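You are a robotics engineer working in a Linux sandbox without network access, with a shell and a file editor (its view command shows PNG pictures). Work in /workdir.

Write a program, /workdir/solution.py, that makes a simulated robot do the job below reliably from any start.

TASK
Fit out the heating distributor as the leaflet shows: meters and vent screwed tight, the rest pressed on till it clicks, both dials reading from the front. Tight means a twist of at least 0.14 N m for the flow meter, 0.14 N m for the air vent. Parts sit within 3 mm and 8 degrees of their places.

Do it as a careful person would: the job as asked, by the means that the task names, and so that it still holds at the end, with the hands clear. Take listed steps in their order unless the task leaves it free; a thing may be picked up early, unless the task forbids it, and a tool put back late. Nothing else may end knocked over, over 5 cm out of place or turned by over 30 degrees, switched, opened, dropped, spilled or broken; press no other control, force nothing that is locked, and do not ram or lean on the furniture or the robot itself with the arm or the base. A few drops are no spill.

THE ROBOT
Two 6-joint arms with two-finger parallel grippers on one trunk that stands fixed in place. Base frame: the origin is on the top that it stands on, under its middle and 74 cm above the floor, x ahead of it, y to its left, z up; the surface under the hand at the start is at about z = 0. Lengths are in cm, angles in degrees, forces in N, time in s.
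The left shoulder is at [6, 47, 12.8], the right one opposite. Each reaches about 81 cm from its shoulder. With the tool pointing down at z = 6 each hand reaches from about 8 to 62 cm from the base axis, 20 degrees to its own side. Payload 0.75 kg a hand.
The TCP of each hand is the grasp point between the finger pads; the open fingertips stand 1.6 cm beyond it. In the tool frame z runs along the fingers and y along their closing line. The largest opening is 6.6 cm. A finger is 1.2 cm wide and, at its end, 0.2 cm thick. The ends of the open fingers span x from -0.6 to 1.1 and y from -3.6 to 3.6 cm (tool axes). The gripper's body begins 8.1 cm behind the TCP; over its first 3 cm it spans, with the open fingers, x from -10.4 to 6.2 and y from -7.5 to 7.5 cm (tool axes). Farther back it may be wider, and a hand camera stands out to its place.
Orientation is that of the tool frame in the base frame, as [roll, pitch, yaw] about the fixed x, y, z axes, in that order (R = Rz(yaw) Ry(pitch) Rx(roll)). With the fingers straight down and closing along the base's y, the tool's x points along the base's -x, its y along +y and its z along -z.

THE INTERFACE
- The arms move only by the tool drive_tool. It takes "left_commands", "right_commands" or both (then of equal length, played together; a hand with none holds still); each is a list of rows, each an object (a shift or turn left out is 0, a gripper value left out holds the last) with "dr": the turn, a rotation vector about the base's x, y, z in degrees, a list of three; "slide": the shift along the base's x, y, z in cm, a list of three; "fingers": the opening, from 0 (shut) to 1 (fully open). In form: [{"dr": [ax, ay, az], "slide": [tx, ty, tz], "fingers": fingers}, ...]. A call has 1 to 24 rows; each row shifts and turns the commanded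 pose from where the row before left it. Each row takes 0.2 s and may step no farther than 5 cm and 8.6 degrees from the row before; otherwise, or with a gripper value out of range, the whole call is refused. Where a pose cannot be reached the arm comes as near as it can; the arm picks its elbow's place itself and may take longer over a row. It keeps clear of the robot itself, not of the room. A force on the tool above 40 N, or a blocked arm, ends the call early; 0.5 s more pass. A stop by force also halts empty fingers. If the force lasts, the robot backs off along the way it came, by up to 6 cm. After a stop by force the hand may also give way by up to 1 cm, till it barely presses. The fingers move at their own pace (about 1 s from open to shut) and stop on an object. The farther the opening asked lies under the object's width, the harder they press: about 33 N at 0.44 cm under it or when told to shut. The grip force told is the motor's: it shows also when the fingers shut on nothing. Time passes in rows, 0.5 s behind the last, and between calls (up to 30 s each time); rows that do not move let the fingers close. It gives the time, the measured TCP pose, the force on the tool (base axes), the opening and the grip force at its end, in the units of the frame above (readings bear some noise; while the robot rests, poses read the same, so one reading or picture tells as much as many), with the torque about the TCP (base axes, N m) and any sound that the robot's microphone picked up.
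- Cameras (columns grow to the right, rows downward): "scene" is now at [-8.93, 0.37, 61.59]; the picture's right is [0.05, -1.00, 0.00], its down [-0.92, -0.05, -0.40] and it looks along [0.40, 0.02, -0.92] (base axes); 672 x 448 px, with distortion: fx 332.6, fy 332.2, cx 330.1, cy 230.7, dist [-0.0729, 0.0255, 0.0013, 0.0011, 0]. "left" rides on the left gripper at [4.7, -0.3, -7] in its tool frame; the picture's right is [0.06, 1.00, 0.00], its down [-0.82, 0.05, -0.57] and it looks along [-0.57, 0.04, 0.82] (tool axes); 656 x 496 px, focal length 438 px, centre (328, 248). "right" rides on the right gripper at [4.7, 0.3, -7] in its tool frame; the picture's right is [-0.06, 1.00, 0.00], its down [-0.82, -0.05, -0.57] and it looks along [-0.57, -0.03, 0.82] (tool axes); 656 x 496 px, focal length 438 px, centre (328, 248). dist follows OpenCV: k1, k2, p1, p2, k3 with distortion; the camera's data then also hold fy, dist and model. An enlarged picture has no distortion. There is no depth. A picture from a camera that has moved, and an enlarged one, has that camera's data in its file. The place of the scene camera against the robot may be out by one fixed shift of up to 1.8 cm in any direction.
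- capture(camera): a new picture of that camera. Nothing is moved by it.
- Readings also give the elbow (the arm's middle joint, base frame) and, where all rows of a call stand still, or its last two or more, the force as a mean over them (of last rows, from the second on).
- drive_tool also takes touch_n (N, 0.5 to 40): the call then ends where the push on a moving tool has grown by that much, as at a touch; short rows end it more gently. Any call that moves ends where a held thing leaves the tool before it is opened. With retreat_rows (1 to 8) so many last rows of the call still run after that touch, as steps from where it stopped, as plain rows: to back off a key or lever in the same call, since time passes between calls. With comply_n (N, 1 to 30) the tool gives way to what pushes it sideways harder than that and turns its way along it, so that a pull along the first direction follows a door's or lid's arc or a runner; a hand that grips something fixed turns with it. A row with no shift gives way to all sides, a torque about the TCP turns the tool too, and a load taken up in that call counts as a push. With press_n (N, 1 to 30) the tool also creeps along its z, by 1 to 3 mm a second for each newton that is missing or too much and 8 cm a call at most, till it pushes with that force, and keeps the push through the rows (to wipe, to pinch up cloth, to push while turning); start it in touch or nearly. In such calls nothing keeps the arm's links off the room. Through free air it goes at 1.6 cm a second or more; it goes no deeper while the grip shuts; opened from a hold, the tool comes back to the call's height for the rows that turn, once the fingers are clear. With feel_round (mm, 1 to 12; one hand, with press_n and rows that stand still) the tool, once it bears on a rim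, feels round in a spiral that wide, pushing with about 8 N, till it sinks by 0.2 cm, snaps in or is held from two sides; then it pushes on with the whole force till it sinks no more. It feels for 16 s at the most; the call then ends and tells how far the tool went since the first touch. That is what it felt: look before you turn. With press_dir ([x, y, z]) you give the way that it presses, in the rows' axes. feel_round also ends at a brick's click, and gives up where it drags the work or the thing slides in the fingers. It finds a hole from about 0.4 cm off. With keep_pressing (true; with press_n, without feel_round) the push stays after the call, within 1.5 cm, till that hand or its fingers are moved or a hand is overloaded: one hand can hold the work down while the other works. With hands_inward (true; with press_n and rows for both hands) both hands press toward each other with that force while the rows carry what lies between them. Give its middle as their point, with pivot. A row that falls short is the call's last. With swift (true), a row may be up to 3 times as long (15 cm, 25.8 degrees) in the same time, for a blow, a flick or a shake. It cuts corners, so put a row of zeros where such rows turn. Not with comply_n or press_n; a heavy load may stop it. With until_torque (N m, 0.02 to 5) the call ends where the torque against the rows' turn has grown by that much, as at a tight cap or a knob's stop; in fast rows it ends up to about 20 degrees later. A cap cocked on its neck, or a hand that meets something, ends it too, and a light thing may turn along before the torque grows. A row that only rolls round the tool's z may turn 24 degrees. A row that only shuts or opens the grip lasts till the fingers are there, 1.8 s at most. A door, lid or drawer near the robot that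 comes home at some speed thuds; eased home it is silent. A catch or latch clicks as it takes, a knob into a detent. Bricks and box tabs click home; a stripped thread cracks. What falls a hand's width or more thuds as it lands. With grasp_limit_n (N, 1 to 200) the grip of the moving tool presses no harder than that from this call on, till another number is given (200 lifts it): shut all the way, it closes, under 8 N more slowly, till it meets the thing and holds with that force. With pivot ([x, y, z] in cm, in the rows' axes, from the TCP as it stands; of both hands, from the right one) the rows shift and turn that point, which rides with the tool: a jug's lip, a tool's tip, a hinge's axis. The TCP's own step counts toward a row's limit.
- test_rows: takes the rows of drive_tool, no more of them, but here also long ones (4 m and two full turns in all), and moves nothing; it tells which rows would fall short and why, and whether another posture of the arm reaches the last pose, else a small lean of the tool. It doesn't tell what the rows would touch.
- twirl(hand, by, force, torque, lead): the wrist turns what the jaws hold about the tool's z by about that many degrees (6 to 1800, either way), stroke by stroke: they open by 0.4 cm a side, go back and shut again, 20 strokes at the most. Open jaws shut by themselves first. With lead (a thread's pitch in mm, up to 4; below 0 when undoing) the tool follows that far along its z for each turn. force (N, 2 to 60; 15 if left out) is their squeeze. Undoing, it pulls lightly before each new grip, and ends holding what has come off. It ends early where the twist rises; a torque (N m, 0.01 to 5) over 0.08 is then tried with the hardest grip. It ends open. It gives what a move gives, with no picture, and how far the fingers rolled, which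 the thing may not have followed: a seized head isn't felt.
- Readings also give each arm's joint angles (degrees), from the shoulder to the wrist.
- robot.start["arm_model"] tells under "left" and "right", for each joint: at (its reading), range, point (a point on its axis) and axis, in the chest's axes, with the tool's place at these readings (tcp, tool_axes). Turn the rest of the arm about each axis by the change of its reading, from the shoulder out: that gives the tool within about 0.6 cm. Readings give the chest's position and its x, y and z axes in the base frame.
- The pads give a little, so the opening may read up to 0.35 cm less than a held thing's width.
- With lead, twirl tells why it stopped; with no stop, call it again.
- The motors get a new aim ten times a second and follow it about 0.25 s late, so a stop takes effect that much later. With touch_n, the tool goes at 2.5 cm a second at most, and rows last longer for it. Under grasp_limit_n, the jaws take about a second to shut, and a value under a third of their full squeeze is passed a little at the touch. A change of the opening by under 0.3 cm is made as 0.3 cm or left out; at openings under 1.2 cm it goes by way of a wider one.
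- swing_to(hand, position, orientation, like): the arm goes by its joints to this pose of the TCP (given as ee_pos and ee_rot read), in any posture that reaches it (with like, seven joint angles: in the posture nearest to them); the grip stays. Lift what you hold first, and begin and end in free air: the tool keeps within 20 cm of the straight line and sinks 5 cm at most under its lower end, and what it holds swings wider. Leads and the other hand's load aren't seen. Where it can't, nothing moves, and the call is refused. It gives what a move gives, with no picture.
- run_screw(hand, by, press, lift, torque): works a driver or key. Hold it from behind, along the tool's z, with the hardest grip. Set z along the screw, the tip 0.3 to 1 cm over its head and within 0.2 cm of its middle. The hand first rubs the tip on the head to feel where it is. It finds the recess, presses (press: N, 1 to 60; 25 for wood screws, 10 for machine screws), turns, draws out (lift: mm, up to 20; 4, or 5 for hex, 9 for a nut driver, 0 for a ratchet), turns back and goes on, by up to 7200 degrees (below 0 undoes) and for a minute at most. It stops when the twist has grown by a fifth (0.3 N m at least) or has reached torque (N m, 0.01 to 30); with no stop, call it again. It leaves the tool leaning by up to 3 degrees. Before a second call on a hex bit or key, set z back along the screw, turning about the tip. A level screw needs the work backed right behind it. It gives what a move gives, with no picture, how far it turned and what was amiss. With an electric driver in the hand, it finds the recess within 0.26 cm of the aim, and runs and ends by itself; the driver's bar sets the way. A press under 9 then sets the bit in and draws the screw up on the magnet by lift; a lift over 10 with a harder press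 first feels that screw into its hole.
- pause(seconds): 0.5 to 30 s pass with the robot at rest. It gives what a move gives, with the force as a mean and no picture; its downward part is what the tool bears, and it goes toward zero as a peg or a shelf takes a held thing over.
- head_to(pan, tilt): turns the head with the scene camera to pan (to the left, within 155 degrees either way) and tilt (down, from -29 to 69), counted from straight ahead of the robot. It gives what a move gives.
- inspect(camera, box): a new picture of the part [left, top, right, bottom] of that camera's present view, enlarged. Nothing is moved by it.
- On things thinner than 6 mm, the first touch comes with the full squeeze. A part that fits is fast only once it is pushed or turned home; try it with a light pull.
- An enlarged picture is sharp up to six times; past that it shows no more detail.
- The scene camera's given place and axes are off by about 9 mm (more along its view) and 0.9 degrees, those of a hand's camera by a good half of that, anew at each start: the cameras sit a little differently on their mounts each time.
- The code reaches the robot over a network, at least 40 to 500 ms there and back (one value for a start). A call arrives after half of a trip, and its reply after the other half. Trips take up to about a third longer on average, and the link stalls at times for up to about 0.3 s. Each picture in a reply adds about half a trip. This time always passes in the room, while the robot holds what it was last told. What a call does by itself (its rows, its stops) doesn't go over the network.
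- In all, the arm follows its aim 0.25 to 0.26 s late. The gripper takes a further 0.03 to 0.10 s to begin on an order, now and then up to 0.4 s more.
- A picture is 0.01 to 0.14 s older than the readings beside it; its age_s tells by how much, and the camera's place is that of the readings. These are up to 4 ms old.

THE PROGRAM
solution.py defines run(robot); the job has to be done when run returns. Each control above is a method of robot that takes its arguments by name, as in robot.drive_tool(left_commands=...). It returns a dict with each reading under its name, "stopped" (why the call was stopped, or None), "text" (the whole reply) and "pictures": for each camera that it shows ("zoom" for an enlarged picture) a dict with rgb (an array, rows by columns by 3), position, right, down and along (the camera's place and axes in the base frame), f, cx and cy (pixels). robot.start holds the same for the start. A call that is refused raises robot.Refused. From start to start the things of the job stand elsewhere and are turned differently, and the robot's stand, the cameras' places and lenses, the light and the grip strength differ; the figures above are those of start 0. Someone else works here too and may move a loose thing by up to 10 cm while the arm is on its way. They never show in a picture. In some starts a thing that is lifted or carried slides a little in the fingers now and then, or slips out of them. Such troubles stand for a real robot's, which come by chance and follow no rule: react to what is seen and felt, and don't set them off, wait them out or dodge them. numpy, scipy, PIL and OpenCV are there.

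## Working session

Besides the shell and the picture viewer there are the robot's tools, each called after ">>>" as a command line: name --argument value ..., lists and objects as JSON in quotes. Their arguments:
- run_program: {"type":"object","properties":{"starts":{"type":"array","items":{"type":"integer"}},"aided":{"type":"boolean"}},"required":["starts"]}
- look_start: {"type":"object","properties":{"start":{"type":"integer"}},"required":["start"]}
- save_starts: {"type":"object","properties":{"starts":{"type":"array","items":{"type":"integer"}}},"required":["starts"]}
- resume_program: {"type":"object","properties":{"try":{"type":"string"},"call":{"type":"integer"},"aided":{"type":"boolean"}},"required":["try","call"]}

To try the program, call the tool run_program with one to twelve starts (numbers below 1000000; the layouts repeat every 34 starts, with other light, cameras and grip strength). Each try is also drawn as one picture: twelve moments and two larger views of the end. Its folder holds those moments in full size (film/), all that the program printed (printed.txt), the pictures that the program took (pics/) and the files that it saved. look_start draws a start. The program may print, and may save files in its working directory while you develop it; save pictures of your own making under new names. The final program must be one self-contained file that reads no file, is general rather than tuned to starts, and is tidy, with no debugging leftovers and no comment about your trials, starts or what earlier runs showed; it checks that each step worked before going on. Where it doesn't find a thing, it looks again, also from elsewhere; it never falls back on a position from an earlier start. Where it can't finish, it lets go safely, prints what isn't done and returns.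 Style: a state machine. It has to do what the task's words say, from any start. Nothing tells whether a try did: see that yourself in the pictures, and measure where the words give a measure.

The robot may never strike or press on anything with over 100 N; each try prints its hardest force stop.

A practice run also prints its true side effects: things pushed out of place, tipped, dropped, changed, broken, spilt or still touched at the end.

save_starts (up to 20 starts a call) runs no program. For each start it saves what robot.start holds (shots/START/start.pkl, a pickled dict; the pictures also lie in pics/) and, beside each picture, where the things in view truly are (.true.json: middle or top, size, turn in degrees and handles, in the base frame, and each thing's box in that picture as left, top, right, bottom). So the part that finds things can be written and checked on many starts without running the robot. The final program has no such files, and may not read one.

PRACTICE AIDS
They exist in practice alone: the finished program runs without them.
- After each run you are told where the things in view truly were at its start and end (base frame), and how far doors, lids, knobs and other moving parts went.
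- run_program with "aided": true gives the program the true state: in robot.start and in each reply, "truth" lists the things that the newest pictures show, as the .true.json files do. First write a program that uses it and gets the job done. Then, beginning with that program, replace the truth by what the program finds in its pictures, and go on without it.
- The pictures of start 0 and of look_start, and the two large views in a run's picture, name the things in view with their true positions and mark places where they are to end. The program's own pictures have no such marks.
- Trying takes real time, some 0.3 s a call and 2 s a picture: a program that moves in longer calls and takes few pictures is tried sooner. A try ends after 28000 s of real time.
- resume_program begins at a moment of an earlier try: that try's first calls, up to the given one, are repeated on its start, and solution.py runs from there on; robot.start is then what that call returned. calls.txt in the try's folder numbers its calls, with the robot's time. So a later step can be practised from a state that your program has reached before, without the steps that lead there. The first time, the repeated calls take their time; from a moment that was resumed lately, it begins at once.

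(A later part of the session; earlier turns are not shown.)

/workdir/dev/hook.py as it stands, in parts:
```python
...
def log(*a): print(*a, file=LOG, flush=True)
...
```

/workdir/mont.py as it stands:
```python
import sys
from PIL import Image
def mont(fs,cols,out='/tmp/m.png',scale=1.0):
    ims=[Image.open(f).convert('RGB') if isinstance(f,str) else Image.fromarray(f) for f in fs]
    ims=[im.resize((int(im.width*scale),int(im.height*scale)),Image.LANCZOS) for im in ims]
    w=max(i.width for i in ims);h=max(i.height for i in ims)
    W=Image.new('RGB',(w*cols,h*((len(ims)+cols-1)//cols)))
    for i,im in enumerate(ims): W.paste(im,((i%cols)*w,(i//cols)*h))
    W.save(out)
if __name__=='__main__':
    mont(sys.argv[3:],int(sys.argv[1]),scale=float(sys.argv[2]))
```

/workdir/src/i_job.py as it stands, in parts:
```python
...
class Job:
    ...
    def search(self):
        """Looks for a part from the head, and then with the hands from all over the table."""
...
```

```bash
cd /workdir && W=170 ./L 21 3 674 686 | grep -v "^ settle"; echo; W=170 ./L 21 4 670 696 | grep -v "^ settle"; echo; W=170 ./L 21 4 228 252| grep -v "^ settle"; grep -h "hold #" runs/021_start*/log.txt | awk '{print}' | python3 -c "
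import sys,re
for l in sys.stdin:
    m=re.search(r'moved \[([^\]]*)\] turn ([0-9.]+)',l); v=[float(x) for x in m.group(1).split()]
    if 'False' in l or max(map(abs,v))>0.3 or float(m.group(2))>4: print(re.sub(' +',' ',l.strip())[:175])
"; cd runs; python3 ../mont.py 3 0.66 021_start4/v0256.jpg 021_start4/v0261.jpg 021_start4/v0274.jpg
```

```text
 spot #674 True sup 0.84 agr 0.87 shr 0.99 moved [0.15 -0.16 -0.25] 1 tilt 90 TRUE [0.05 0.16 -0.16] tilt 90 yaw -60.0 z [0.8, 5.6]
CHOOSE #674 t1214 cpu43 ('actuator head', 0) right sb0.6
APPROACH #674 t1214 cpu43 ('actuator head', 0) right sb0.6 at [30.79 -42.87 3.22] tilt 90 cost 5.2 right slant 25 open 5.1 elbow 155
 spot #676 True sup 0.80 agr 0.98 shr 0.96 moved [-0.12 0.02 0.12] 1 tilt 90 TRUE [-0.02 0.26 -0.14] tilt 90 yaw 99.0 z [0.7, 5.7]
PICK #676 t1221 cpu44 ('actuator head', 0) right sb0.6 at [30.67 -42.85 3.34] tilt 90 cost 5.0 right slant 25 open 5.1 elbow 155
 spot #678 True sup 0.82 agr 0.96 shr 1.00 moved [0.01 0.04 -0.03] 0 tilt 90 TRUE [-0.03 0.22 -0.11] tilt 90 yaw 99.0 z [0.7, 5.7]
 shut #681 tool moved [0. -0.1 -0.02] F [-0.6, -0.6, -0.4] T [-0.01, 0.16, -0.04] w 3.83/33
 hold #683 True sup 0.77 agr 0.97 shr 1.00 moved [-0.02 0.01 0.04] turn 0.4 grip [0.18 0.01 0.68] w 3.83 TRUE [0.02 0.24 0.03] tilt 90 yaw 98.0 z [3.7, 8.5]
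CARRY #683 t1229 cpu44 ('actuator head', 0) right sb0.6
 #684 drive_tool stopped in row 6 (right hand): the held thing left the tool; the commanded pose is now the measured one
MISHAP #684 carry stopped in row 6 (right hand): the held thing left the tool; the commanded pose is now the measured one
RECOVER #684 t1232 cpu44 ('actuator head', 0) right sb1.6
LOST #686 t1235 cpu44 ('actuator head', 0) right sb1.6
 survey scene [0, 0, 0, 0, 4, 1, 1] missing [0, 0, 0, 0, 0, 0, 0]

 spot #672 True sup 0.74 agr 0.94 shr 1.00 moved [-0.13 0. -0.07] 0 tilt 90 
PICK #672 t947 cpu61 ('actuator head', 2) right sb0.0 at [21.56 -20.38 3.27] tilt 90 cost 6.8 right slant 51 open 5.1 elbow 156
 spot #674 True sup 0.69 agr 0.72 shr 1.00 moved [0.07 -0. -0.05] 0 tilt 90 
 shut #680 tool moved [0.01 0.11 0.05] F [0.8, -0.4, -0.3] T [0.01, 0.01, -0.09] w 3.92/30
 hold #682 True sup 0.66 agr 0.52 shr 1.00 moved [0.1 -0.01 -0.11] turn 1.1 grip [0.55 -0.01 0.54] w 3.92 
CARRY #682 t955 cpu61 ('actuator head', 2) right sb0.0
 #683 drive_tool stopped in row 21 (right hand): the held thing left the tool; the commanded pose is now the measured one
MISHAP #683 carry stopped in row 21 (right hand): the held thing left the tool; the commanded pose is now the measured one
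RECOVER #683 t961 cpu61 ('actuator head', 2) right sb1.0
LOST #685 t964 cpu61 ('actuator head', 2) right sb1.0
 D 0.79 1351 [-0.09 -0.17 0.03 -0.06 -0.08 0.03]
 survey scene [0, 0, 1, 0, 3, 1, 1] missing [1, 0, 0, 0, 0, 0, 0]
CHOOSE #694 t969 cpu63 ('actuator head', 2) right sb1.7
APPROACH #694 t969 cpu64 ('actuator head', 2) right sb1.7 at [10.08 -3.23 2.88] tilt 16 cost 2.3 left slant 9 open 5.1 elbow 71

 shut #229 tool moved [0.08 -0.08 0.04] F [-1.6, 7.2, -1.1] T [-0.38, -0.11, 0.0] w 2.28/15
 sweep 320>290 turned 960 off [0.02 -0.02 0.08] F [0.7, -1.9, 0.0] T [0.36, -0.06, 0.05] w 2.28/14
 sweep 290>260 turned 990 off [0.03 -0.03 0.07] F [-1.7, 2.9, 0.5] T [0.32, 0.16, 0.03] w 2.28/14
 sweep 260>230 turned 1020 off [0.02 -0.05 0.07] F [-2.7, 5.0, 0.3] T [0.32, 0.03, 0.03] w 2.28/15
 sweep 230>200 turned 1050 off [-0.05 -0.07 0.09] F [-3.2, 6.5, 0.2] T [-0.35, -0.16, 0.3] w 2.28/14
 sweep 200>188 turned 1080 off [-0.07 -0.06 0.1] F [-3.3, 6.9, -0.3] T [0.04, 0.15, 0.2] w 2.28/15
 spot #237 True sup 0.75 agr 0.87 shr 1.00 moved [0.11 0.07 0.04] 0 tilt 0 seat [0.05 0.05 0.31] TRUE [0.18 -0.05 -0.38] tilt 0 yaw -138.0 z [7.8, 14.6]
MISHAP #237 screw the flow meter is tight but not home
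RECOVER #237 t414 cpu20 ('flow meter', 2) left sb1.0
CHOOSE #239 t416 cpu20 ('flow meter', 2) left sb1.0
TURN #239 t416 cpu20 ('flow meter', 2) left sb1.0
SCREW #239 t416 cpu20 ('flow meter', 2) left sb1.0
 spot #241 True sup 0.76 agr 0.80 shr 1.00 moved [0.11 -0.09 -0.06] 1 tilt 0 seat [-0.06 0.04 0.25] TRUE [0.07 0.04 -0.31] tilt 0 yaw -138.0 z [7.8, 14.6]
 shut #245 tool moved [-0. 0.02 -0.01] F [0.2, -0.4, -1.0] T [-0.1, 0.12, 0.08] w 2.28/13
 sweep 320>290 turned 1092 off [0.04 0.08 0.1] F [-6.2, 13.6, -1.8] T [-0.25, -0.21, 0.24] w 2.30/14
 sweep 290>278 turned 1122 off [0.09 0.1 0.13] F [-5.9, 13.1, 0.2] T [-0.22, -0.18, 0.16] w 2.28/14
 sweep 278>248 turned 1134 off [0.26 0.09 0.17] F [-6.4, 13.5, 0.3] T [-0.07, 0.08, 0.29] w 2.28/14
 sweep 248>236 turned 1164 off [0.27 0.03 0.2] F [-6.0, 13.4, 0.0] T [-0.01, -0.04, 0.21] w 2.30/14
 spot #252 True sup 0.76 agr 0.86 shr 1.00 moved [-0.33 -0.08 -0.07] 0 tilt 0 seat [0.01 0.05 0.24] TRUE [0.15 -0. -0.36] tilt 0 yaw -141.0 z [7.8, 14.6]
CHOOSE #252 t433 cpu20 ('flow meter', 2) left sb1.0
APPROACH #252 t433 cpu20 ('flow meter', 3) left sb0.0 at [42.06 26.77 4.88] tilt 0 cost 2.8 left slant 0 open 3.4 elbow 100
hold #511 True sup 0.70 agr 0.95 shr 1.00 moved [0.01 0.01 0.34] turn 2.0 grip [0.21 0. 1.49] w 3.26 TRUE [0.07 0.3 0.38] tilt 23 yaw -18.0 z [4.8, 7.6]
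hold #657 True sup 0.77 agr 0.76 shr 1.00 moved [-0.07 0. -0.08] turn 5.0 grip [ 0.18 -0. 1.3 ] w 3.08 TRUE [ 0.08 0.39 -0.05] tilt 0 yaw 74.0 z [2.9, 4.0]
hold #1007 True sup 0.84 agr 0.96 shr 1.00 moved [-0.02 0. 0.41] turn 0.4 grip [ 0.24 -0.01 1.43] w 3.83
hold #819 True sup 0.72 agr 0.92 shr 1.00 moved [-0.05 0. 0.11] turn 5.3 grip [0.04 0.02 0.78] w 3.92 TRUE [0.01 0.15 0.02] tilt 1 yaw 146.0 z [13.0, 18.2]
hold #862 True sup 0.85 agr 0.60 shr 1.00 moved [0.05 0.01 0.16] turn 6.3 grip [0.22 0.01 0.76] w 3.86 TRUE [ 0.21 0.2 -0.11] tilt 2 yaw -11.0 z [12.9, 18.2]
hold #897 True sup 0.83 agr 0.79 shr 1.00 moved [-0.07 -0.01 -0.05] turn 4.3 grip [0.13 0.01 0.53] w 3.89 TRUE [ 0.04 0.16 -0.03] tilt 2 yaw -25.0 z [12.9, 18.2]
hold #899 True sup 0.85 agr 0.78 shr 1.00 moved [-0.09 0. 0.07] turn 8.5 grip [0.04 0.01 0.6 ] w 3.89 TRUE [ 0.06 0.16 -0.1 ] tilt 7 yaw -24.0 z [12.6, 18.3]
hold #261 False sup 0.42 agr 0.84 shr 1.00 moved [0. 0. 0.] turn 0.0 grip [0.19 0. 0.91] w 2.26 TRUE [ 0.06 -0.04 -1.32] tilt 1 yaw -90.0 z [2.9, 9.7]
hold #700 False sup 0.75 agr 0.06 shr 1.00 moved [0. 0. 0.] turn 0.0 grip [ 0.15 -0.01 0.8 ] w 3.89 TRUE [ 0.08 0.26 -0.04] tilt 1 yaw -59.0 z [2.0, 7.2]
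hold #579 False sup 0.40 agr 0.90 shr 0.79 moved [0. 0. 0.] turn 0.0 grip [ 0.3 -0.01 1.06] w 3.16 TRUE [-0.07 -0.15 0.13] tilt 12 yaw 105.0 z [11.7, 13.9]
hold #624 False sup 0.32 agr 0.91 shr 0.77 moved [0. 0. 0.] turn 0.0 grip [ 0.28 -0.02 1.21] w 3.15 TRUE [-0.11 0.14 0.23] tilt 17 yaw -149.0 z [10.9, 13.5]
hold #635 False sup 0.42 agr 0.89 shr 0.79 moved [0. 0. 0.] turn 0.0 grip [ 0.28 -0.02 1.21] w 3.15 TRUE [-0.13 0.18 0.15] tilt 13 yaw -149.0 z [10.6, 12.9]
hold #726 False sup 0.35 agr 0.66 shr 1.00 moved [0. 0. 0.] turn 0.0 grip [ 0.32 -0. 1.14] w 3.07 TRUE [-0.17 0.03 0.13] tilt 21 yaw 85.0 z [9.2, 11.8]
hold #737 False sup 0.39 agr 0.78 shr 0.96 moved [0. 0. 0.] turn 0.0 grip [ 0.32 -0. 1.14] w 3.07 TRUE [-0.17 -0.03 0.19] tilt 18 yaw 85.0 z [8.2, 10.6]
hold #934 True sup 0.73 agr 0.82 shr 1.00 moved [ 0.07 -0. 0.05] turn 5.1 grip [ 0.27 -0. 0.66] w 3.86 TRUE [-0.17 0.04 0.05] tilt 2 yaw -95.0 z [13.0, 18.3]
hold #936 True sup 0.73 agr 0.75 shr 1.00 moved [ 0.06 -0. 0.05] turn 6.1 grip [ 0.33 -0. 0.71] w 3.86 TRUE [-0.16 0.05 0.03] tilt 3 yaw -94.0 z [12.9, 18.3]
hold #938 False sup 0.42 agr 0.64 shr 1.00 moved [0. 0. 0.] turn 0.0 grip [ 0.33 -0. 0.71] w 3.84 TRUE [-0.17 0.14 0.08] tilt 4 yaw -85.0 z [12.9, 18.3]
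hold #940 False sup 0.32 agr 0.61 shr 1.00 moved [0. 0. 0.] turn 0.0 grip [ 0.33 -0. 0.71] w 3.84 TRUE [-0.1 0.07 0.08] tilt 5 yaw -85.0 z [12.8, 18.3]
hold #1043 True sup 0.73 agr 0.62 shr 1.00 moved [0.05 0.01 0.02] turn 5.9 grip [0.37 0.02 0.69] w 3.84 TRUE [-0.14 0.03 0.02] tilt 4 yaw -75.0 z [12.8, 18.2]
hold #1045 True sup 0.73 agr 0.55 shr 1.00 moved [0.06 0. 0.02] turn 6.1 grip [0.43 0.02 0.71] w 3.86 TRUE [-0.15 -0.03 0.05] tilt 5 yaw -65.0 z [12.7, 18.2]
hold #1073 True sup 0.89 agr 0.33 shr 1.00 moved [-0.15 -0.02 0.1 ] turn 12.3 grip [-0.19 0.03 0.82] w 3.92 TRUE [-0.04 0.08 -0.05] tilt 10 yaw -83.0 z [12.4, 18.4]
hold #1094 False sup 0.67 agr 0.13 shr 1.00 moved [0. 0. 0.] turn 0.0 grip [ 0.19 -0. 0.57] w 3.86 TRUE [0.01 0.06 0.01] tilt 1 yaw -61.0 z [13.0, 18.2]
hold #1096 False sup 0.64 agr 0.09 shr 1.00 moved [0. 0. 0.] turn 0.0 grip [ 0.19 -0. 0.57] w 3.84 TRUE [-0.05 0.09 -0.01] tilt 1 yaw -61.0 z [13.0, 18.2]
hold #1098 False sup 0.66 agr 0.13 shr 1.00 moved [0. 0. 0.] turn 0.0 grip [ 0.19 -0. 0.57] w 3.84 TRUE [-0.05 -0. -0.01] tilt 1 yaw -61.0 z [13.0, 18.2]
hold #1100 False sup 0.66 agr 0.09 shr 1.00 moved [0. 0. 0.] turn 0.0 grip [ 0.19 -0. 0.57] w 3.84 TRUE [ 0.05 -0. -0.02] tilt 1 yaw -61.0 z [13.0, 18.2]
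hold #1121 False sup 0.85 agr 0.00 shr 1.00 moved [0. 0. 0.] turn 0.0 grip [0.22 0.02 0.68] w 3.86 TRUE [0. 0.1 0.01] tilt 0 yaw -58.0 z [13.0, 18.1]
hold #1123 False sup 0.83 agr 0.00 shr 1.00 moved [0. 0. 0.] turn 0.0 grip [0.22 0.02 0.68] w 3.86 TRUE [0.08 0.03 0.01] tilt 1 yaw -57.0 z [13.0, 18.2]
hold #1125 False sup 0.83 agr 0.00 shr 1.00 moved [0. 0. 0.] turn 0.0 grip [0.22 0.02 0.68] w 3.86 TRUE [ 0.02 0.04 -0. ] tilt 1 yaw -57.0 z [13.0, 18.2]
hold #1127 False sup 0.83 agr 0.00 shr 1.00 moved [0. 0. 0.] turn 0.0 grip [0.22 0.02 0.68] w 3.86 TRUE [ 0.02 0.08 -0.01] tilt 1 yaw -58.0 z [13.0, 18.2]
hold #1147 False sup 0.77 agr 0.14 shr 1.00 moved [0. 0. 0.] turn 0.0 grip [0.16 0.02 0.74] w 3.90 TRUE [-0.12 -0.01 0.05] tilt 1 yaw -24.0 z [13.0, 18.2]
hold #1149 True sup 0.85 agr 0.23 shr 1.00 moved [-0.12 0. 0.06] turn 8.6 grip [0.04 0.02 0.8 ] w 3.90 TRUE [ 0.01 -0.02 0.01] tilt 5 yaw -25.0 z [12.7, 18.3]
hold #1174 False sup 0.78 agr 0.03 shr 1.00 moved [0. 0. 0.] turn 0.0 grip [0.06 0.01 0.66] w 3.89 TRUE [-0.08 0.01 -0.02] tilt 3 yaw -3.0 z [11.6, 16.9]
hold #1177 False sup 0.66 agr 0.04 shr 1.00 moved [0. 0. 0.] turn 0.0 grip [0.06 0.01 0.66] w 3.89 TRUE [-0.11 0.04 -0.04] tilt 1 yaw -3.0 z [9.8, 15.0]
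hold #1183 False sup 0.66 agr 0.05 shr 1.00 moved [0. 0. 0.] turn 0.0 grip [0.06 0.01 0.66] w 3.90 TRUE [-0.11 0.01 0.06] tilt 1 yaw -2.0 z [9.7, 14.8]
hold #1189 False sup 0.65 agr 0.04 shr 1.00 moved [0. 0. 0.] turn 0.0 grip [0.06 0.01 0.66] w 3.90 TRUE [-0.07 -0.05 -0.05] tilt 0 yaw -2.0 z [9.7, 14.8]
hold #1195 False sup 0.66 agr 0.04 shr 1.00 moved [0. 0. 0.] turn 0.0 grip [0.06 0.01 0.66] w 3.90 TRUE [-0.07 -0.04 0.04] tilt 0 yaw -2.0 z [9.7, 14.8]
hold #1201 False sup 0.66 agr 0.04 shr 1.00 moved [0. 0. 0.] turn 0.0 grip [0.06 0.01 0.66] w 3.90 TRUE [-0.08 -0.06 -0.02] tilt 1 yaw -2.0 z [9.7, 14.8]
hold #1207 False sup 0.66 agr 0.04 shr 1.00 moved [0. 0. 0.] turn 0.0 grip [0.06 0.01 0.66] w 3.90 TRUE [-0.06 -0.02 -0.02] tilt 0 yaw -2.0 z [9.7, 14.8]
hold #1213 False sup 0.66 agr 0.04 shr 1.00 moved [0. 0. 0.] turn 0.0 grip [0.06 0.01 0.66] w 3.90 TRUE [-0.05 -0.05 -0.01] tilt 1 yaw -2.0 z [9.7, 14.8]
hold #1219 False sup 0.76 agr 0.04 shr 1.00 moved [0. 0. 0.] turn 0.0 grip [0.06 0.01 0.66] w 3.89 TRUE [-0.06 -0.02 0.15] tilt 3 yaw -2.0 z [11.8, 17.1]
hold #1329 False sup 0.77 agr 0.13 shr 1.00 moved [0. 0. 0.] turn 0.0 grip [-0.06 0.01 0.8 ] w 3.92 TRUE [-0.14 -0.05 -0.17] tilt 0 yaw 15.0 z [10.7, 15.8]
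hold #1331 False sup 0.79 agr 0.13 shr 1.00 moved [0. 0. 0.] turn 0.0 grip [-0.06 0.01 0.8 ] w 3.92 TRUE [-0.1 0.01 -0.18] tilt 1 yaw 15.0 z [9.8, 14.9]
hold #701 False sup 0.77 agr 0.19 shr 1.00 moved [0. 0. 0.] turn 0.0 grip [0.1 0.01 0.56] w 3.91 TRUE [ 0. 0.13 -0.04] tilt 0 yaw -78.0 z [9.3, 14.4]
hold #910 True sup 0.70 agr 0.53 shr 1.00 moved [ 0.06 -0. 0.52] turn 1.8 grip [0.15 0. 1.19] w 3.84
```

```bash
cd /workdir/runs; grep -l "hold #700 False\|hold #579 False\|hold #1121 False\|hold #701 False\|hold #938 False\|hold #726 False" 021_start*/log.txt; for n in 700 579 1121 701 938 726 1189; do grep -l "hold #$n False" 021_start*/log.txt; done; python3 ../mont.py 3 0.66 021_start4/v0261.jpg 021_start4/v0700.jpg 021_start6/v0579.jpg 021_start6/v0726.jpg 021_start6/v0938.jpg 021_start7/v1121.jpg
```

```text
021_start5/log.txt
021_start6/log.txt
021_start7/log.txt
021_start8/log.txt
021_start5/log.txt
021_start6/log.txt
021_start7/log.txt
021_start8/log.txt
021_start7/log.txt
021_start7/log.txt
021_start7/log.txtTraceback (most recent call last):
  File "/workdir/runs/../mont.py", line 11, in <module>
    mont(sys.argv[3:],int(sys.argv[1]),scale=float(sys.argv[2]))
    ~~~~^^^^^^^^^^^^^^^^^^^^^^^^^^^^^^^^^^^^^^^^^^^^^^^^^^^^^^^^
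  File "/workdir/runs/../mont.py", line 4, in mont
    ims=[Image.open(f).convert('RGB') if isinstance(f,str) else Image.fromarray(f) for f in fs]
         ~~~~~~~~~~^^^
    fp = builtins.open(filename, "rb")
FileNotFoundError: [Errno 2] No such file or directory: '021_start4/v0700.jpg'
```

View /tmp/m.png

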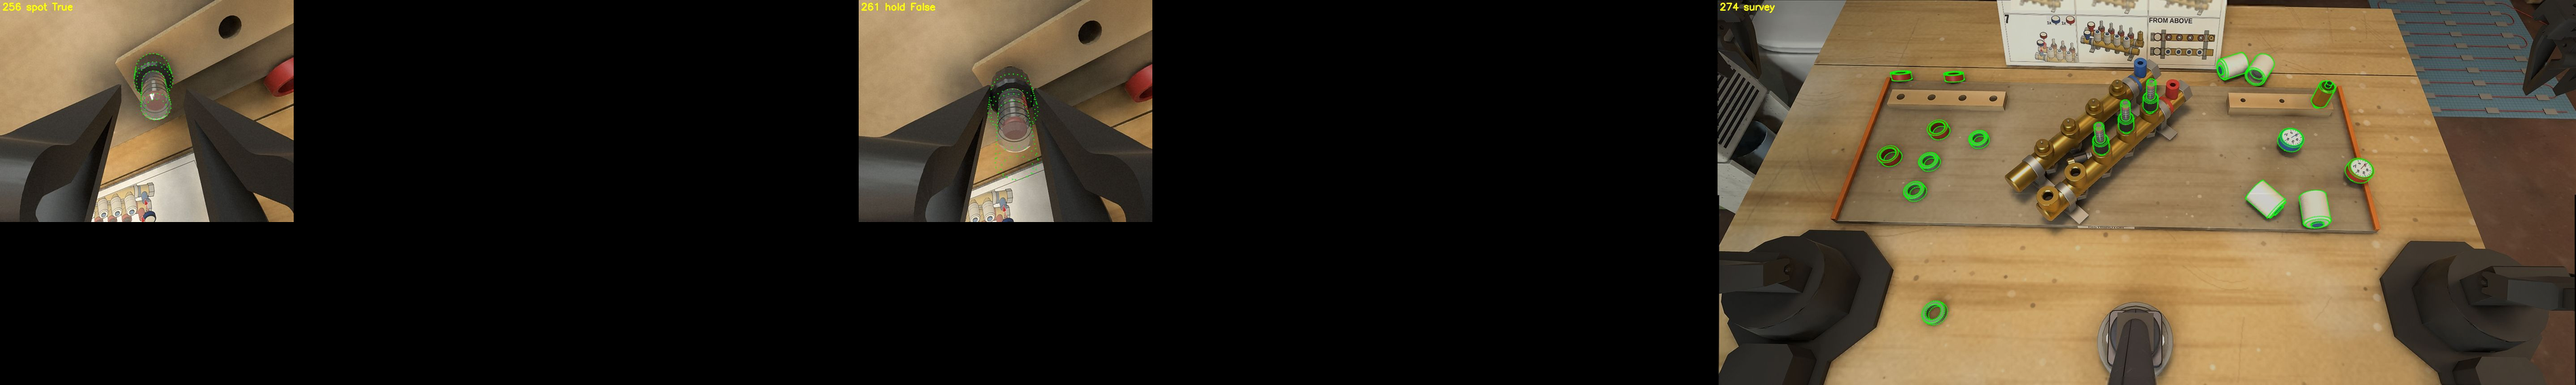

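```bash
cd /workdir/runs; python3 ../mont.py 3 0.66 021_start5/v0700.jpg 021_start8/v0701.jpg 021_start6/v0579.jpg 021_start6/v0726.jpg 021_start7/v0938.jpg 021_start7/v1121.jpg
```

```text
Traceback (most recent call last):
  File "/workdir/runs/../mont.py", line 11, in <module>
    mont(sys.argv[3:],int(sys.argv[1]),scale=float(sys.argv[2]))
    ~~~~^^^^^^^^^^^^^^^^^^^^^^^^^^^^^^^^^^^^^^^^^^^^^^^^^^^^^^^^
  File "/workdir/runs/../mont.py", line 4, in mont
    ims=[Image.open(f).convert('RGB') if isinstance(f,str) else Image.fromarray(f) for f in fs]
         ~~~~~~~~~~^^^
FileNotFoundError: [Errno 2] No such file or directory: '021_start6/v0726.jpg'
```

View /tmp/m.png

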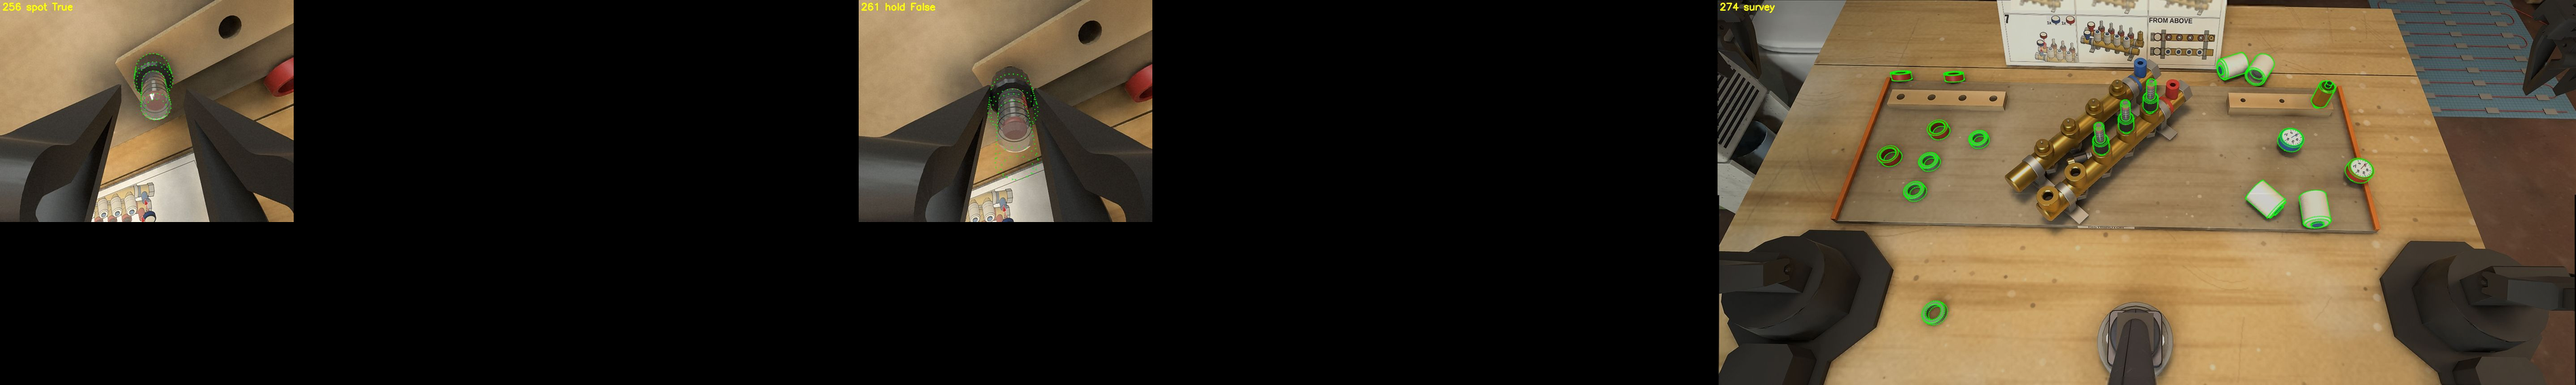

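```bash
cd /workdir/runs; for s in 5 6 7 8; do echo $s $(grep -o "hold #[0-9]* False" 021_start$s/log.txt | grep -o "[0-9]*" | tr '\n' ' '); done; rm /tmp/m.png; python3 ../mont.py 3 0.66 021_start5/v0700.jpg 021_start8/v0701.jpg 021_start6/v0579.jpg 021_start7/v0726.jpg 021_start7/v0938.jpg 021_start7/v1121.jpg
```

```text
5 700
6 579
7 624 635 726 737 938 940 1094 1096 1098 1100 1121 1123 1125 1127 1147 1174 1177 1183 1189 1195 1201 1207 1213 1219 1329 1331
8 701
```

View /tmp/m.png

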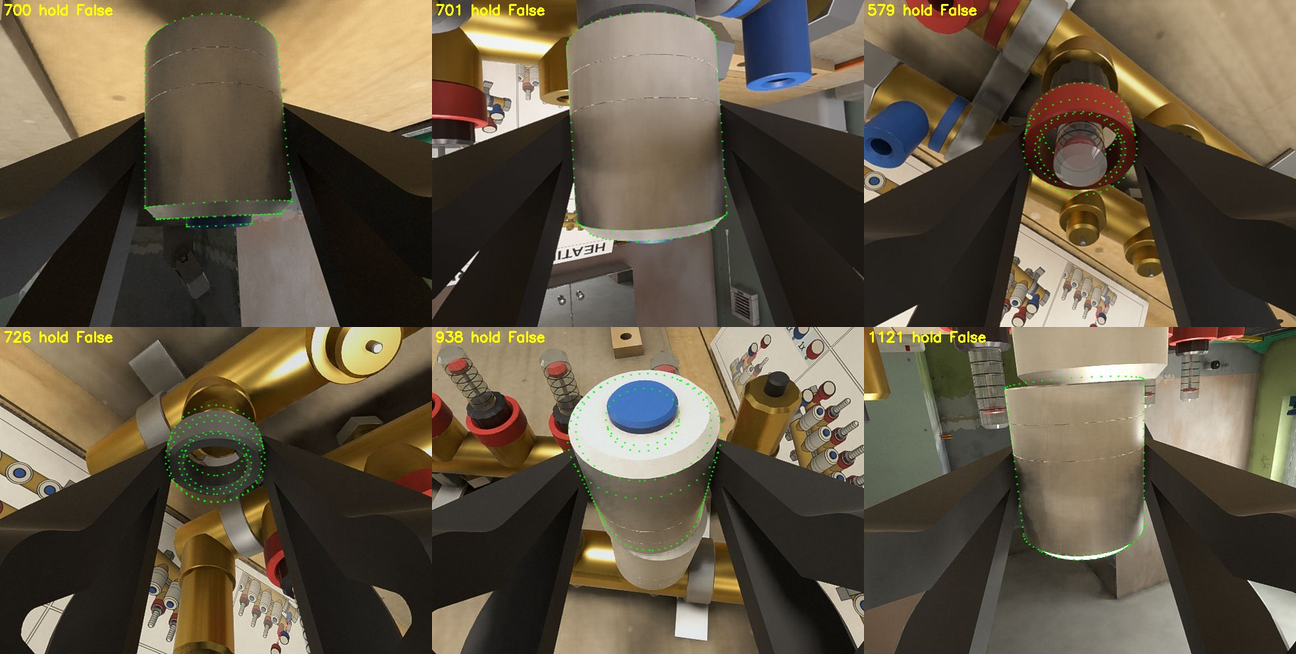

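```bash
cd /workdir && ./S 21 6 | grep -v "^CARRY\|^PRESS \|snap$" | awk '/air vent/{f=1} f' | uniq -f 4 | head -70 | cut -c1-125; grep -h -B1 "heard: snap" runs/021_start*/log.txt | grep -c push; python3 - <<'EOF'
import glob,re,collections
C=collections.defaultdict(collections.Counter)
for f in glob.glob('/workdir/runs/021_start*/log.txt'):
    L=open(f).read().split('\n'); st=''
    for i,l in enumerate(L):
        m=re.match(r"([A-Z_]+) #\d+.*\('([a-z ]+)'",l)
        if m: st=m.group(1)+' '+m.group(2)
        if 'heard' in l and 'snap' in l: C[st][L[i+1].split()[1] if 'push' in L[i+1] else L[i+1].split()[0]]+=1
for k in sorted(C): print(k,dict(C[k]))
EOF
```

```text
APPROACH #365 t722 ('air vent', 0) left sb0.0 at [41.87 -42.3 5.14] tilt 0 cost 4.3 right slant 30 elbow 87
 spot #368 False sup 0.71 agr 0.39 shr 1.00 moved [0. 0. 0.] 0 tilt 0 TRUE [-0.14 -0.17 0.06] tilt 0 yaw -90.0 z [2.2, 8.2]
LOST #368 t731 ('air vent', 0) right sb0.0
 survey scene [0, 1, 4, 4, 4, 1, 1] missing [0, 0, 0, 0, 0, 0, 0]
APPROACH #377 t736 ('air vent', 0) right sb0.7 at [41.9 -42.34 5.14] tilt 0 cost 4.3 right slant 30 elbow 87
 spot #379 False sup 0.72 agr 0.33 shr 1.00 moved [0. 0. 0.] 0 tilt 0 TRUE [-0.19 -0.09 0.06] tilt 0 yaw -90.0 z [2.2, 8.2]
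LOST #379 t745 ('air vent', 0) right sb0.7
 survey scene [0, 0, 4, 4, 4, 1, 1] missing [0, 1, 0, 0, 0, 0, 0]
SEARCH #388 t750 ('air vent', 0) right sb1.4
 survey scene [0, 0, 4, 4, 4, 1, 1] missing [0, 1, 0, 0, 0, 0, 0]
 survey right [0, 1, 4, 4, 4, 1, 1] missing [0, 0, 0, 0, 0, 0, 0]
APPROACH #400 t769 ('air vent', 0) right sb1.4 at [42.01 -42.41 4.98] tilt 0 cost 4.8 right slant 30 elbow 87
 spot #402 False sup 0.70 agr 0.32 shr 1.00 moved [0. 0. 0.] 0 tilt 0 TRUE [-0.28 0.02 0.22] tilt 0 yaw -90.0 z [2.2, 8.2]
LOST #402 t773 ('air vent', 0) right sb1.4
 survey scene [0, 0, 4, 4, 4, 1, 1] missing [0, 1, 0, 0, 0, 0, 0]
SEARCH #411 t778 ('air vent', 0) right sb2.1
 survey scene [0, 0, 4, 4, 4, 1, 1] missing [0, 1, 0, 0, 0, 0, 0]
SEARCH #448 t833 ('air vent', 0) left sb7.1
 survey scene [0, 1, 4, 4, 4, 1, 1] missing [0, 0, 0, 0, 0, 0, 0]
APPROACH #457 t837 ('air vent', 0) left sb7.1 at [41.92 -42.32 5.14] tilt 0 cost 4.3 right slant 30 elbow 87
 spot #459 False sup 0.71 agr 0.44 shr 1.00 moved [0. 0. 0.] 0 tilt 0 TRUE [-0.18 -0.09 0.06] tilt 0 yaw -90.0 z [2.2, 8.2]
LOST #459 t846 ('air vent', 0) right sb7.1
 survey scene [0, 1, 4, 4, 4, 1, 1] missing [0, 0, 0, 0, 0, 0, 0]
APPROACH #468 t851 ('air vent', 0) right sb7.8 at [41.92 -42.33 5.14] tilt 0 cost 4.3 right slant 30 elbow 87
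 spot #470 False sup 0.70 agr 0.38 shr 1.00 moved [0. 0. 0.] 0 tilt 0 TRUE [-0.18 -0.09 0.06] tilt 0 yaw -90.0 z [2.2, 8.2]
LOST #470 t860 ('air vent', 0) right sb7.8
 survey scene [0, 0, 4, 4, 4, 1, 1] missing [0, 1, 0, 0, 0, 0, 0]
SEARCH #479 t865 ('air vent', 0) right sb8.5
 survey scene [0, 0, 4, 4, 4, 1, 1] missing [0, 1, 0, 0, 0, 0, 0]
 survey right [0, 1, 4, 4, 4, 1, 1] missing [0, 0, 0, 0, 0, 0, 0]
APPROACH #491 t883 ('air vent', 0) right sb8.5 at [42.02 -42.4 4.99] tilt 0 cost 4.8 right slant 30 elbow 87
 spot #493 False sup 0.70 agr 0.39 shr 1.00 moved [0. 0. 0.] 0 tilt 0 TRUE [-0.27 0.02 0.21] tilt 0 yaw -90.0 z [2.2, 8.2]
LOST #493 t887 ('air vent', 0) right sb8.5
 survey scene [0, 0, 4, 4, 4, 1, 1] missing [0, 1, 0, 0, 0, 0, 0]
SEARCH #502 t892 ('air vent', 0) right sb9.2
 survey scene [0, 0, 4, 4, 4, 1, 1] missing [0, 1, 0, 0, 0, 0, 0]
APPROACH #539 t946 ('lock collar', 0) left sb0.0 at [38.04 24.29 1.79] tilt 0 cost 5.3 left slant 0 elbow 107
SET_DOWN #550 t962 ('lock collar', 0) left sb0.0 at [21.71 -0. 4.16] tilt 0 cost 5.0 left slant 0 elbow 77
APPROACH #555 t968 ('lock collar', 0) left sb0.6 at [21.47 0.02 1.81] tilt 0 cost 3.3 right slant 0 elbow 77
PERCH #567 t991 ('lock collar', 0) right sb0.6 at [36.21 -13.61 16.24] tilt 1 cost 3.1 right slant 0 elbow 83
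 hold #579 False sup 0.40 agr 0.90 shr 0.79 moved [0. 0. 0.] turn 0.0 grip [0.3 -0.01 1.06] w 3.16 TRUE [-0.07 -0.15 0.13] ti
APPROACH #593 t1019 ('lock collar', 1) right sb0.0 at [29.73 28.54 1.77] tilt 0 cost 5.4 left slant 0 elbow 127
SET_DOWN #605 t1039 ('lock collar', 1) left sb0.0 at [21.58 0.06 4.26] tilt 0 cost 5.1 left slant 0 elbow 77
APPROACH #610 t1044 ('lock collar', 1) left sb0.6 at [21.42 -0.05 1.78] tilt 0 cost 3.4 right slant 0 elbow 78
PERCH #622 t1068 ('lock collar', 1) right sb0.6 at [35.37 -8.19 17.05] tilt 0 cost 3.1 right slant 0 elbow 72
APPROACH #636 t1083 ('lock collar', 2) right sb0.0 at [48.55 33.9 1.47] tilt 34 cost 6.2 left slant 10 elbow 83
PERCH #650 t1112 ('lock collar', 2) left sb0.0 at [34.67 -2.74 16.99] tilt 1 cost 5.6 left slant 22 elbow 68
PRESS_ON_TOP #661 t1124 ('lock collar', 2) left sb0.0 at [34.62 -2.64 9.58] tilt 0 cost 4.1 right slant 5 elbow 64
APPROACH #671 t1144 ('lock collar', 3) right sb0.0 at [48.58 18.6 1.41] tilt 30 cost 6.5 left slant 10 elbow 83
PERCH #685 t1174 ('lock collar', 3) left sb0.0 at [33.62 2.53 17.12] tilt 3 cost 5.8 left slant 38 elbow 74
PRESS_ON_TOP #698 t1188 ('lock collar', 3) left sb0.0 at [33.82 2.79 9.7] tilt 1 cost 3.9 left slant 5 elbow 66
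 #706 drive_tool stopped in row 1 (left hand) at 40 N 
APPROACH #712 t1207 ('lock collar', 3) left sb1.5 at [33.9 2.72 9.7] tilt 2 cost 5.4 left slant 5 elbow 66
DRAW_OFF #716 t1212 ('lock collar', 3) left sb1.5
PERCH #727 t1225 ('lock collar', 3) left sb1.5 at [33.83 2.77 17.17] tilt 0 cost 3.7 left slant 5 elbow 66
PRESS_ON_TOP #739 t1238 ('lock collar', 3) left sb3.0 at [33.9 2.73 9.68] tilt 1 cost 3.6 left slant 5 elbow 66
APPROACH #749 t1250 ('adaptor ring', 0) left sb0.0 at [33.51 18.23 1.82] tilt 0 cost 2.7 left slant 0 elbow 105
SET_DOWN #760 t1266 ('adaptor ring', 0) left sb0.0 at [21.54 0.12 3.89] tilt 1 cost 2.4 left slant 0 elbow 78
APPROACH #766 t1272 ('adaptor ring', 0) left sb0.6 at [21.4 0.09 1.73] tilt 0 cost 0.6 right slant 5 elbow 83
PERCH #778 t1297 ('adaptor ring', 0) right sb0.6 at [43.48 -12.55 11.73] tilt 0 cost 0.3 right slant 5 elbow 72
APPROACH #790 t1309 ('adaptor ring', 1) right sb0.0 at [19.47 35.68 1.72] tilt 0 cost 4.1 left slant 0 elbow 152
SET_DOWN #803 t1330 ('adaptor ring', 1) left sb0.0 at [12.11 0.1 3.34] tilt 0 cost 3.7 left slant 1 elbow 85
APPROACH #808 t1336 ('adaptor ring', 1) left sb0.6 at [11.95 -0.07 0.51] tilt 0 cost 2.0 right slant 5 elbow 79
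PERCH #822 t1366 ('adaptor ring', 1) right sb0.6 at [42.69 -6.78 11.68] tilt 0 cost 1.6 right slant 10 elbow 67
APPROACH #834 t1378 ('adaptor ring', 2) right sb0.0 at [28.53 34.96 1.76] tilt 0 cost 5.5 left slant 20 elbow 150
PERCH #846 t1398 ('adaptor ring', 2) left sb0.0 at [41.61 -1.39 12.11] tilt 0 cost 4.6 left slant 20 elbow 55
PRESS_ON_TOP #856 t1409 ('adaptor ring', 2) left sb0.0 at [41.81 -1.61 8.62] tilt 1 cost 4.0 right slant 10 elbow 5
APPROACH #868 t1432 ('adaptor ring', 3) right sb0.0 at [13.61 22.32 0.51] tilt 0 cost 2.0 left slant 10 elbow 144
PERCH #881 t1457 ('adaptor ring', 3) left sb0.0 at [41.01 3.96 12.39] tilt 1 cost 1.7 left slant 10 elbow 61
 spot #895 False sup 0.37 agr 0.77 shr 0.96 moved [0. 0. 0.] 0 tilt 1 seat [-0.06 -0.18 0.39] TRUE [-0.07 -0.1 0.21] tilt 19 
77
CARRY actuator head {'hold': 2}
PERCH actuator head {'spot': 1}
PRESS actuator head {'-11.0': 12, '-16.0': 7, '-6.0': 1}
PRESS adaptor ring {'-16.0': 10, '-11.0': 13, '-6.0': 2}
PRESS blue dial {'-11.0': 2, '-6.0': 6, 'spot': 1}
PRESS lock collar {'-16.0': 12, '-19.0': 3, '-11.0': 3}
PRESS red dial {'-11.0': 6, '-6.0': 2}
PRESS_ON_TOP actuator head {'-12.0': 3, '-16.0': 1}
PRESS_ON_TOP adaptor ring {'-12.0': 7}
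PRESS_ON_TOP lock collar {'-16.0': 7, '-12.0': 4, '-20.0': 1}
```

```bash
cd /workdir && W=175 ./L 21 6 690 750 | grep -v "^ settle" | head -50; W=175 ./L 21 6 878 915 | head -40; cd runs; python3 ../mont.py 3 0.66 021_start6/v0368.jpg 021_start6/v0895.jpg 021_start3/v0796.jpg
```

```text
 hold #690 True sup 0.82 agr 0.88 shr 0.99 moved [-0.01 -0. -0.] turn 1.1 grip [0.08 0.02 1.28] w 3.25 TRUE [0.05 -0.06 -0.06] tilt 1 yaw -28.0 z [11.7, 13.1]
 down #694 [0.06 -0.08 0.01] rel [-0.09 -0.05 1.51] [0.14 0.04] F [3.3, -2.8, 5.2] T [0.25, 0.2, -0.27] w 3.25/30
 down #695 [0.04 -0.07 -0.02] rel [-0.07 -0.03 0.03] [-0. -0.04] F [3.7, -1.2, 6.5] T [0.26, 0.27, -0.27] w 3.25/30
 spot #698 True sup 0.79 agr 0.94 shr 0.65 moved [-0.08 0.01 0.02] 1 tilt 1 seat [-0.05 0.04 0.05] TRUE [0.07 -0.06 0.1] tilt 0 yaw -29.0 z [9.1, 10.4]
CHOOSE #698 t1188 cpu73 ('lock collar', 3) left sb0.0
PRESS_ON_TOP #698 t1188 cpu73 ('lock collar', 3) left sb0.0 at [33.82 2.79 9.7] tilt 1 cost 3.9 left slant 5 open 4.5 elbow 66
 spot #700 True sup 0.75 agr 0.98 shr 0.62 moved [0.06 -0.03 0.02] 1 tilt 1 seat [-0.09 -0. 0.07] TRUE [0. -0.03 0.03] tilt 0 yaw -29.0 z [9.1, 10.4]
 down #705 [0.35 0.33 1.21] F [2.1, 6.1, 34.9] T [0.7, 0.91, -0.25] w 2.73/0
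 #706 drive_tool stopped in row 1 (left hand) at 40 N 
 push -16.0 [0.35 0.33 1.02 -0.78 -0.74 0.07] F [-5.3, 11.9, 12.6] T [-0.43, -0.08, -0.09] w 2.73/0
 push -20.0 [0.35 0.35 1.02 -0.83 -0.64 0.46] F [3.9, -2.1, 25.5] T [-0.26, 0.19, -0.07] w 2.73/0
 push -24.0 [0.35 0.36 1.01 -0.87 -0.56 0.55] F [6.6, -6.4, 29.5] T [-0.25, 0.49, 0.02] w 2.73/0
 spot #712 True sup 0.79 agr 0.97 shr 0.65 moved [-0. -0. 0.02] 2 tilt 2 seat [-0.08 0.02 0.02] TRUE [0. -0.03 0.1] tilt 0 yaw -29.0 z [9.1, 10.4]
CHOOSE #712 t1207 cpu73 ('lock collar', 3) left sb1.5
APPROACH #712 t1207 cpu73 ('lock collar', 3) left sb1.5 at [33.9 2.72 9.7] tilt 2 cost 5.4 left slant 5 open 4.5 elbow 66
 spot #714 True sup 0.72 agr 0.99 shr 0.62 moved [-0. -0. 0.] 1 tilt 2 seat [-0.09 0.03 0.02] TRUE [0.01 -0.03 0.08] tilt 0 yaw -29.0 z [9.1, 10.4]
PICK #714 t1210 cpu74 ('lock collar', 3) left sb1.5 at [33.93 2.72 9.72] tilt 2 cost 5.3 left slant 5 open 4.5 elbow 66
 spot #716 True sup 0.76 agr 0.99 shr 0.61 moved [0.01 0.01 0.06] 2 tilt 0 seat [-0.08 -0.01 0.07] TRUE [0. -0.04 -0.02] tilt 0 yaw -29.0 z [9.1, 10.4]
DRAW_OFF #716 t1212 cpu74 ('lock collar', 3) left sb1.5
 shut #720 tool moved [0.04 0.02 -0.] F [-1.5, 1.5, 0.0] T [-0.21, -0.08, 0.01] w 3.35/8
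 down #721 [0.03 -0.09 0.02] rel [-0.09 -0.07 2.64] [0.22 0.28] F [-1.1, 2.3, -8.9] T [-0.38, -0.11, 0.0] w 3.35/8
 hold #722 True sup 0.66 agr 0.93 shr 0.76 moved [-0.05 -0.06 -0.12] turn 2.8 grip [0.2 0.02 1.2] w 3.35 TRUE [0.05 -0.1 -0.1] tilt 0 yaw -29.0 z [11.8, 13.1]
 shut #723 tool moved [0.03 0.01 0.13] F [0.6, 0.1, 0.3] T [-0.01, 0.04, 0.03] w 3.29/28
 hold #725 True sup 0.71 agr 0.95 shr 1.00 moved [-0. 0.03 0.] turn 2.9 grip [0.2 0.01 1.2] w 3.29 TRUE [0.04 -0.06 -0.09] tilt 0 yaw -29.0 z [16.4, 17.8]
CARRY #725 t1223 cpu74 ('lock collar', 3) left sb1.5
 hold #727 True sup 0.70 agr 0.95 shr 1.00 moved [-0. 0. 0.] turn 0.3 grip [0.19 0.01 1.2] w 3.29 TRUE [0.07 -0.09 -0.17] tilt 0 yaw -29.0 z [16.4, 17.7]
PERCH #727 t1225 cpu75 ('lock collar', 3) left sb1.5 at [33.83 2.77 17.17] tilt 0 cost 3.7 left slant 5 open 4.5 elbow 66
 hold #730 True sup 0.72 agr 0.96 shr 0.76 moved [0.01 0. -0.] turn 0.4 grip [0.2 0.01 1.2] w 3.29 TRUE [0.07 -0.08 -0.17] tilt 0 yaw -28.0 z [11.4, 12.7]
 down #731 [-0.04 0.03 -0.08] rel [0.04 0.03 1.42] [-0.12 0.05] F [6.2, -11.2, 5.1] T [0.35, 0.16, 0.02] w 3.29/28
 down #732 [-0.04 0.02 0.04] rel [0.02 0.04 0.09] [0.13 -0.07] F [3.7, -6.9, 9.1] T [0.35, 0.18, 0.02] w 3.29/29
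PRESS #732 t1231 cpu75 ('lock collar', 3) left sb1.5
 push -6.0 rel [0.02 0.04 0.08] [0.1 0.03] F [0.1, 1.0, 10.1] T [-0.4, -0.18, -0.02] w 3.29/28
 push -11.0 rel [0.04 0.04 0.07] [0.06 0.12] F [-1.0, 0.2, 14.4] T [-0.33, -0.29, 0.03] w 3.29/28
 push -16.0 rel [0.05 0.04 0.06] [-0.03 0.09] F [2.2, -5.7, 18.1] T [-0.3, -0.21, -0.02] w 3.29/28
 push -19.0 rel [0.09 0.02 -0.02] [-0.12 0.06] F [3.6, -7.7, 21.7] T [-0.4, -0.14, 0.02] w 3.29/29
 D 0.73 1065 [0.01 -0.01 -0.19 -0.03 -0.03 0.05]
 spot #739 True sup 0.75 agr 0.97 shr 0.63 moved [0.03 -0.15 0.05] 1 tilt 1 seat [-0.06 0.02 0.05] TRUE [0.02 -0.05 0.12] tilt 0 yaw -30.0 z [9.1, 10.4]
CHOOSE #739 t1238 cpu75 ('lock collar', 3) left sb3.0
PRESS_ON_TOP #739 t1238 cpu75 ('lock collar', 3) left sb3.0 at [33.9 2.73 9.68] tilt 1 cost 3.6 left slant 5 open 4.5 elbow 66
 spot #741 True sup 0.74 agr 0.98 shr 0.62 moved [0.01 -0.03 -0.05] 1 tilt 2 seat [-0.08 0.02 0.01] TRUE [0.02 -0.04 0.05] tilt 0 yaw -30.0 z [9.1, 10.4]
 down #745 [0.06 0.07 0.39] F [9.1, -11.2, 17.2] T [0.43, 0.39, 0.01] w 2.67/0
 #746 drive_tool heard: snap
 push -12.0 [0.01 0.13 0.06 0.05 -0. -0.05] F [1.3, -2.0, 16.3] T [-0.06, 0.12, 0.02] w 2.67/0
 spot #749 True sup 0.74 agr 0.99 shr 0.62 moved [-0.02 0.03 -0.1] 0 tilt 2 seat [-0.06 0.04 -0.1] TRUE [0.03 -0.06 0.1] tilt 0 yaw -30.0 z [9.0, 10.3]
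CHOOSE #749 t1250 cpu75 ('lock collar', 3) left sb3.0
APPROACH #749 t1250 cpu76 ('adaptor ring', 0) left sb0.0 at [33.51 18.23 1.82] tilt 0 cost 2.7 left slant 0 open 4.3 elbow 105
 hold #879 True sup 0.78 agr 0.69 shr 1.00 moved [0.05 0.01 -0.01] turn 0.1 grip [0.37 0.01 1.3] w 3.04 TRUE [0.1 0.09 0.02] tilt 0 yaw 151.0 z [3.1, 4.2]
CARRY #879 t1452 cpu83 ('adaptor ring', 3) left sb0.0
 hold #881 True sup 0.73 agr 0.89 shr 1.00 moved [0.01 0. -0.02] turn 0.2 grip [0.38 0.01 1.28] w 3.04 TRUE [0.02 -0.11 -0.19] tilt 1 yaw -176.0 z [11.6, 12.7]
PERCH #881 t1457 cpu83 ('adaptor ring', 3) left sb0.0 at [41.01 3.96 12.39] tilt 1 cost 1.7 left slant 10 open 4.3 elbow 61
 settle 1 [0.02 -0.05 -0.05]
 D 0.60 209 [-0.04 -0.12 0.1 -0. 0.1 -0.13]
 hold #884 True sup 0.75 agr 0.86 shr 1.00 moved [-0. -0. 0.01] turn 0.2 grip [0.38 0.01 1.29] w 3.04 TRUE [0.1 -0.13 -0.41] tilt 0 yaw -177.0 z [9.3, 10.4]
 settle 2 [-0.02 0.02 0.15]
 down #887 [0.08 -0.06 0.31] rel [-0.08 -0.08 0.86] [0.2 0.17] F [9.7, -13.2, 11.8] T [0.39, 0.36, 0.07] w 3.04/30
 down #888 [0.19 -0.07 0.49] rel [-0.11 -0.2 0.44] [0.51 0.43] F [4.4, -5.4, 9.8] T [0.26, 0.24, 0.05] w 2.98/30
PRESS #888 t1465 cpu83 ('adaptor ring', 3) left sb0.0
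 push -6.0 rel [-0.11 -0.2 0.43] [0.58 0.35] F [14.2, -17.1, 17.0] T [0.27, 0.13, 0.01] w 2.98/30
 push -11.0 rel [-0.1 -0.2 0.42] [0.58 0.35] F [18.3, -19.7, 22.1] T [0.25, 0.24, -0.01] w 2.98/30
 push -16.0 rel [-0.08 -0.19 0.41] [0.58 0.35] F [17.8, -19.4, 23.6] T [0.01, 0.01, -0.06] w 2.98/30
 push -19.0 rel [-0.06 -0.18 0.39] [0.56 0.21] F [16.3, -16.8, 25.4] T [0.13, 0.03, -0.05] w 2.98/30
 D 0.70 353 [0.01 0.15 -0.27 0.01 -0.19 0.18]
 spot #895 False sup 0.37 agr 0.77 shr 0.96 moved [0. 0. 0.] 0 tilt 1 seat [-0.06 -0.18 0.39] TRUE [-0.07 -0.1 0.21] tilt 19 yaw -168.0 z [7.9, 10.4]
 spot #895 False sup 0.38 agr 0.71 shr 1.00 moved [0. 0. 0.] 0 tilt 1 seat [-0.06 -0.18 0.39] TRUE [-0.07 -0.1 0.21] tilt 19 yaw -168.0 z [7.9, 10.4]
LOST #895 t1472 cpu83 ('adaptor ring', 3) left sb1.5
 survey scene [0, 1, 0, 1, 4, 1, 1] missing [0, 0, 0, 0, 0, 0, 0]
CHOOSE #904 t1479 cpu86 ('adaptor ring', 3) left sb2.2
APPROACH #904 t1479 cpu86 ('adaptor ring', 3) left sb2.2 at [48.13 4.73 1.74] tilt 3 cost 4.7 left slant 12 open 4.3 elbow 47
 spot #906 False sup 0.11 agr 0.00 shr 1.00 moved [0. 0. 0.] 0 tilt 3 
LOST #906 t1490 cpu86 ('adaptor ring', 3) left sb2.2
 survey scene [0, 1, 0, 0, 4, 1, 1] missing [0, 0, 0, 1, 0, 0, 0]
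CHOOSE #915 t1496 cpu89 ('adaptor ring', 3) left sb2.9
SEARCH #915 t1496 cpu89 ('adaptor ring', 3) left sb2.9
 survey scene [0, 1, 0, 0, 4, 1, 1] missing [0, 0, 0, 1, 0, 0, 0]
 survey right [0, 1, 0, 1, 4, 1, 1] missing [0, 0, 0, 0, 0, 0, 0]
```

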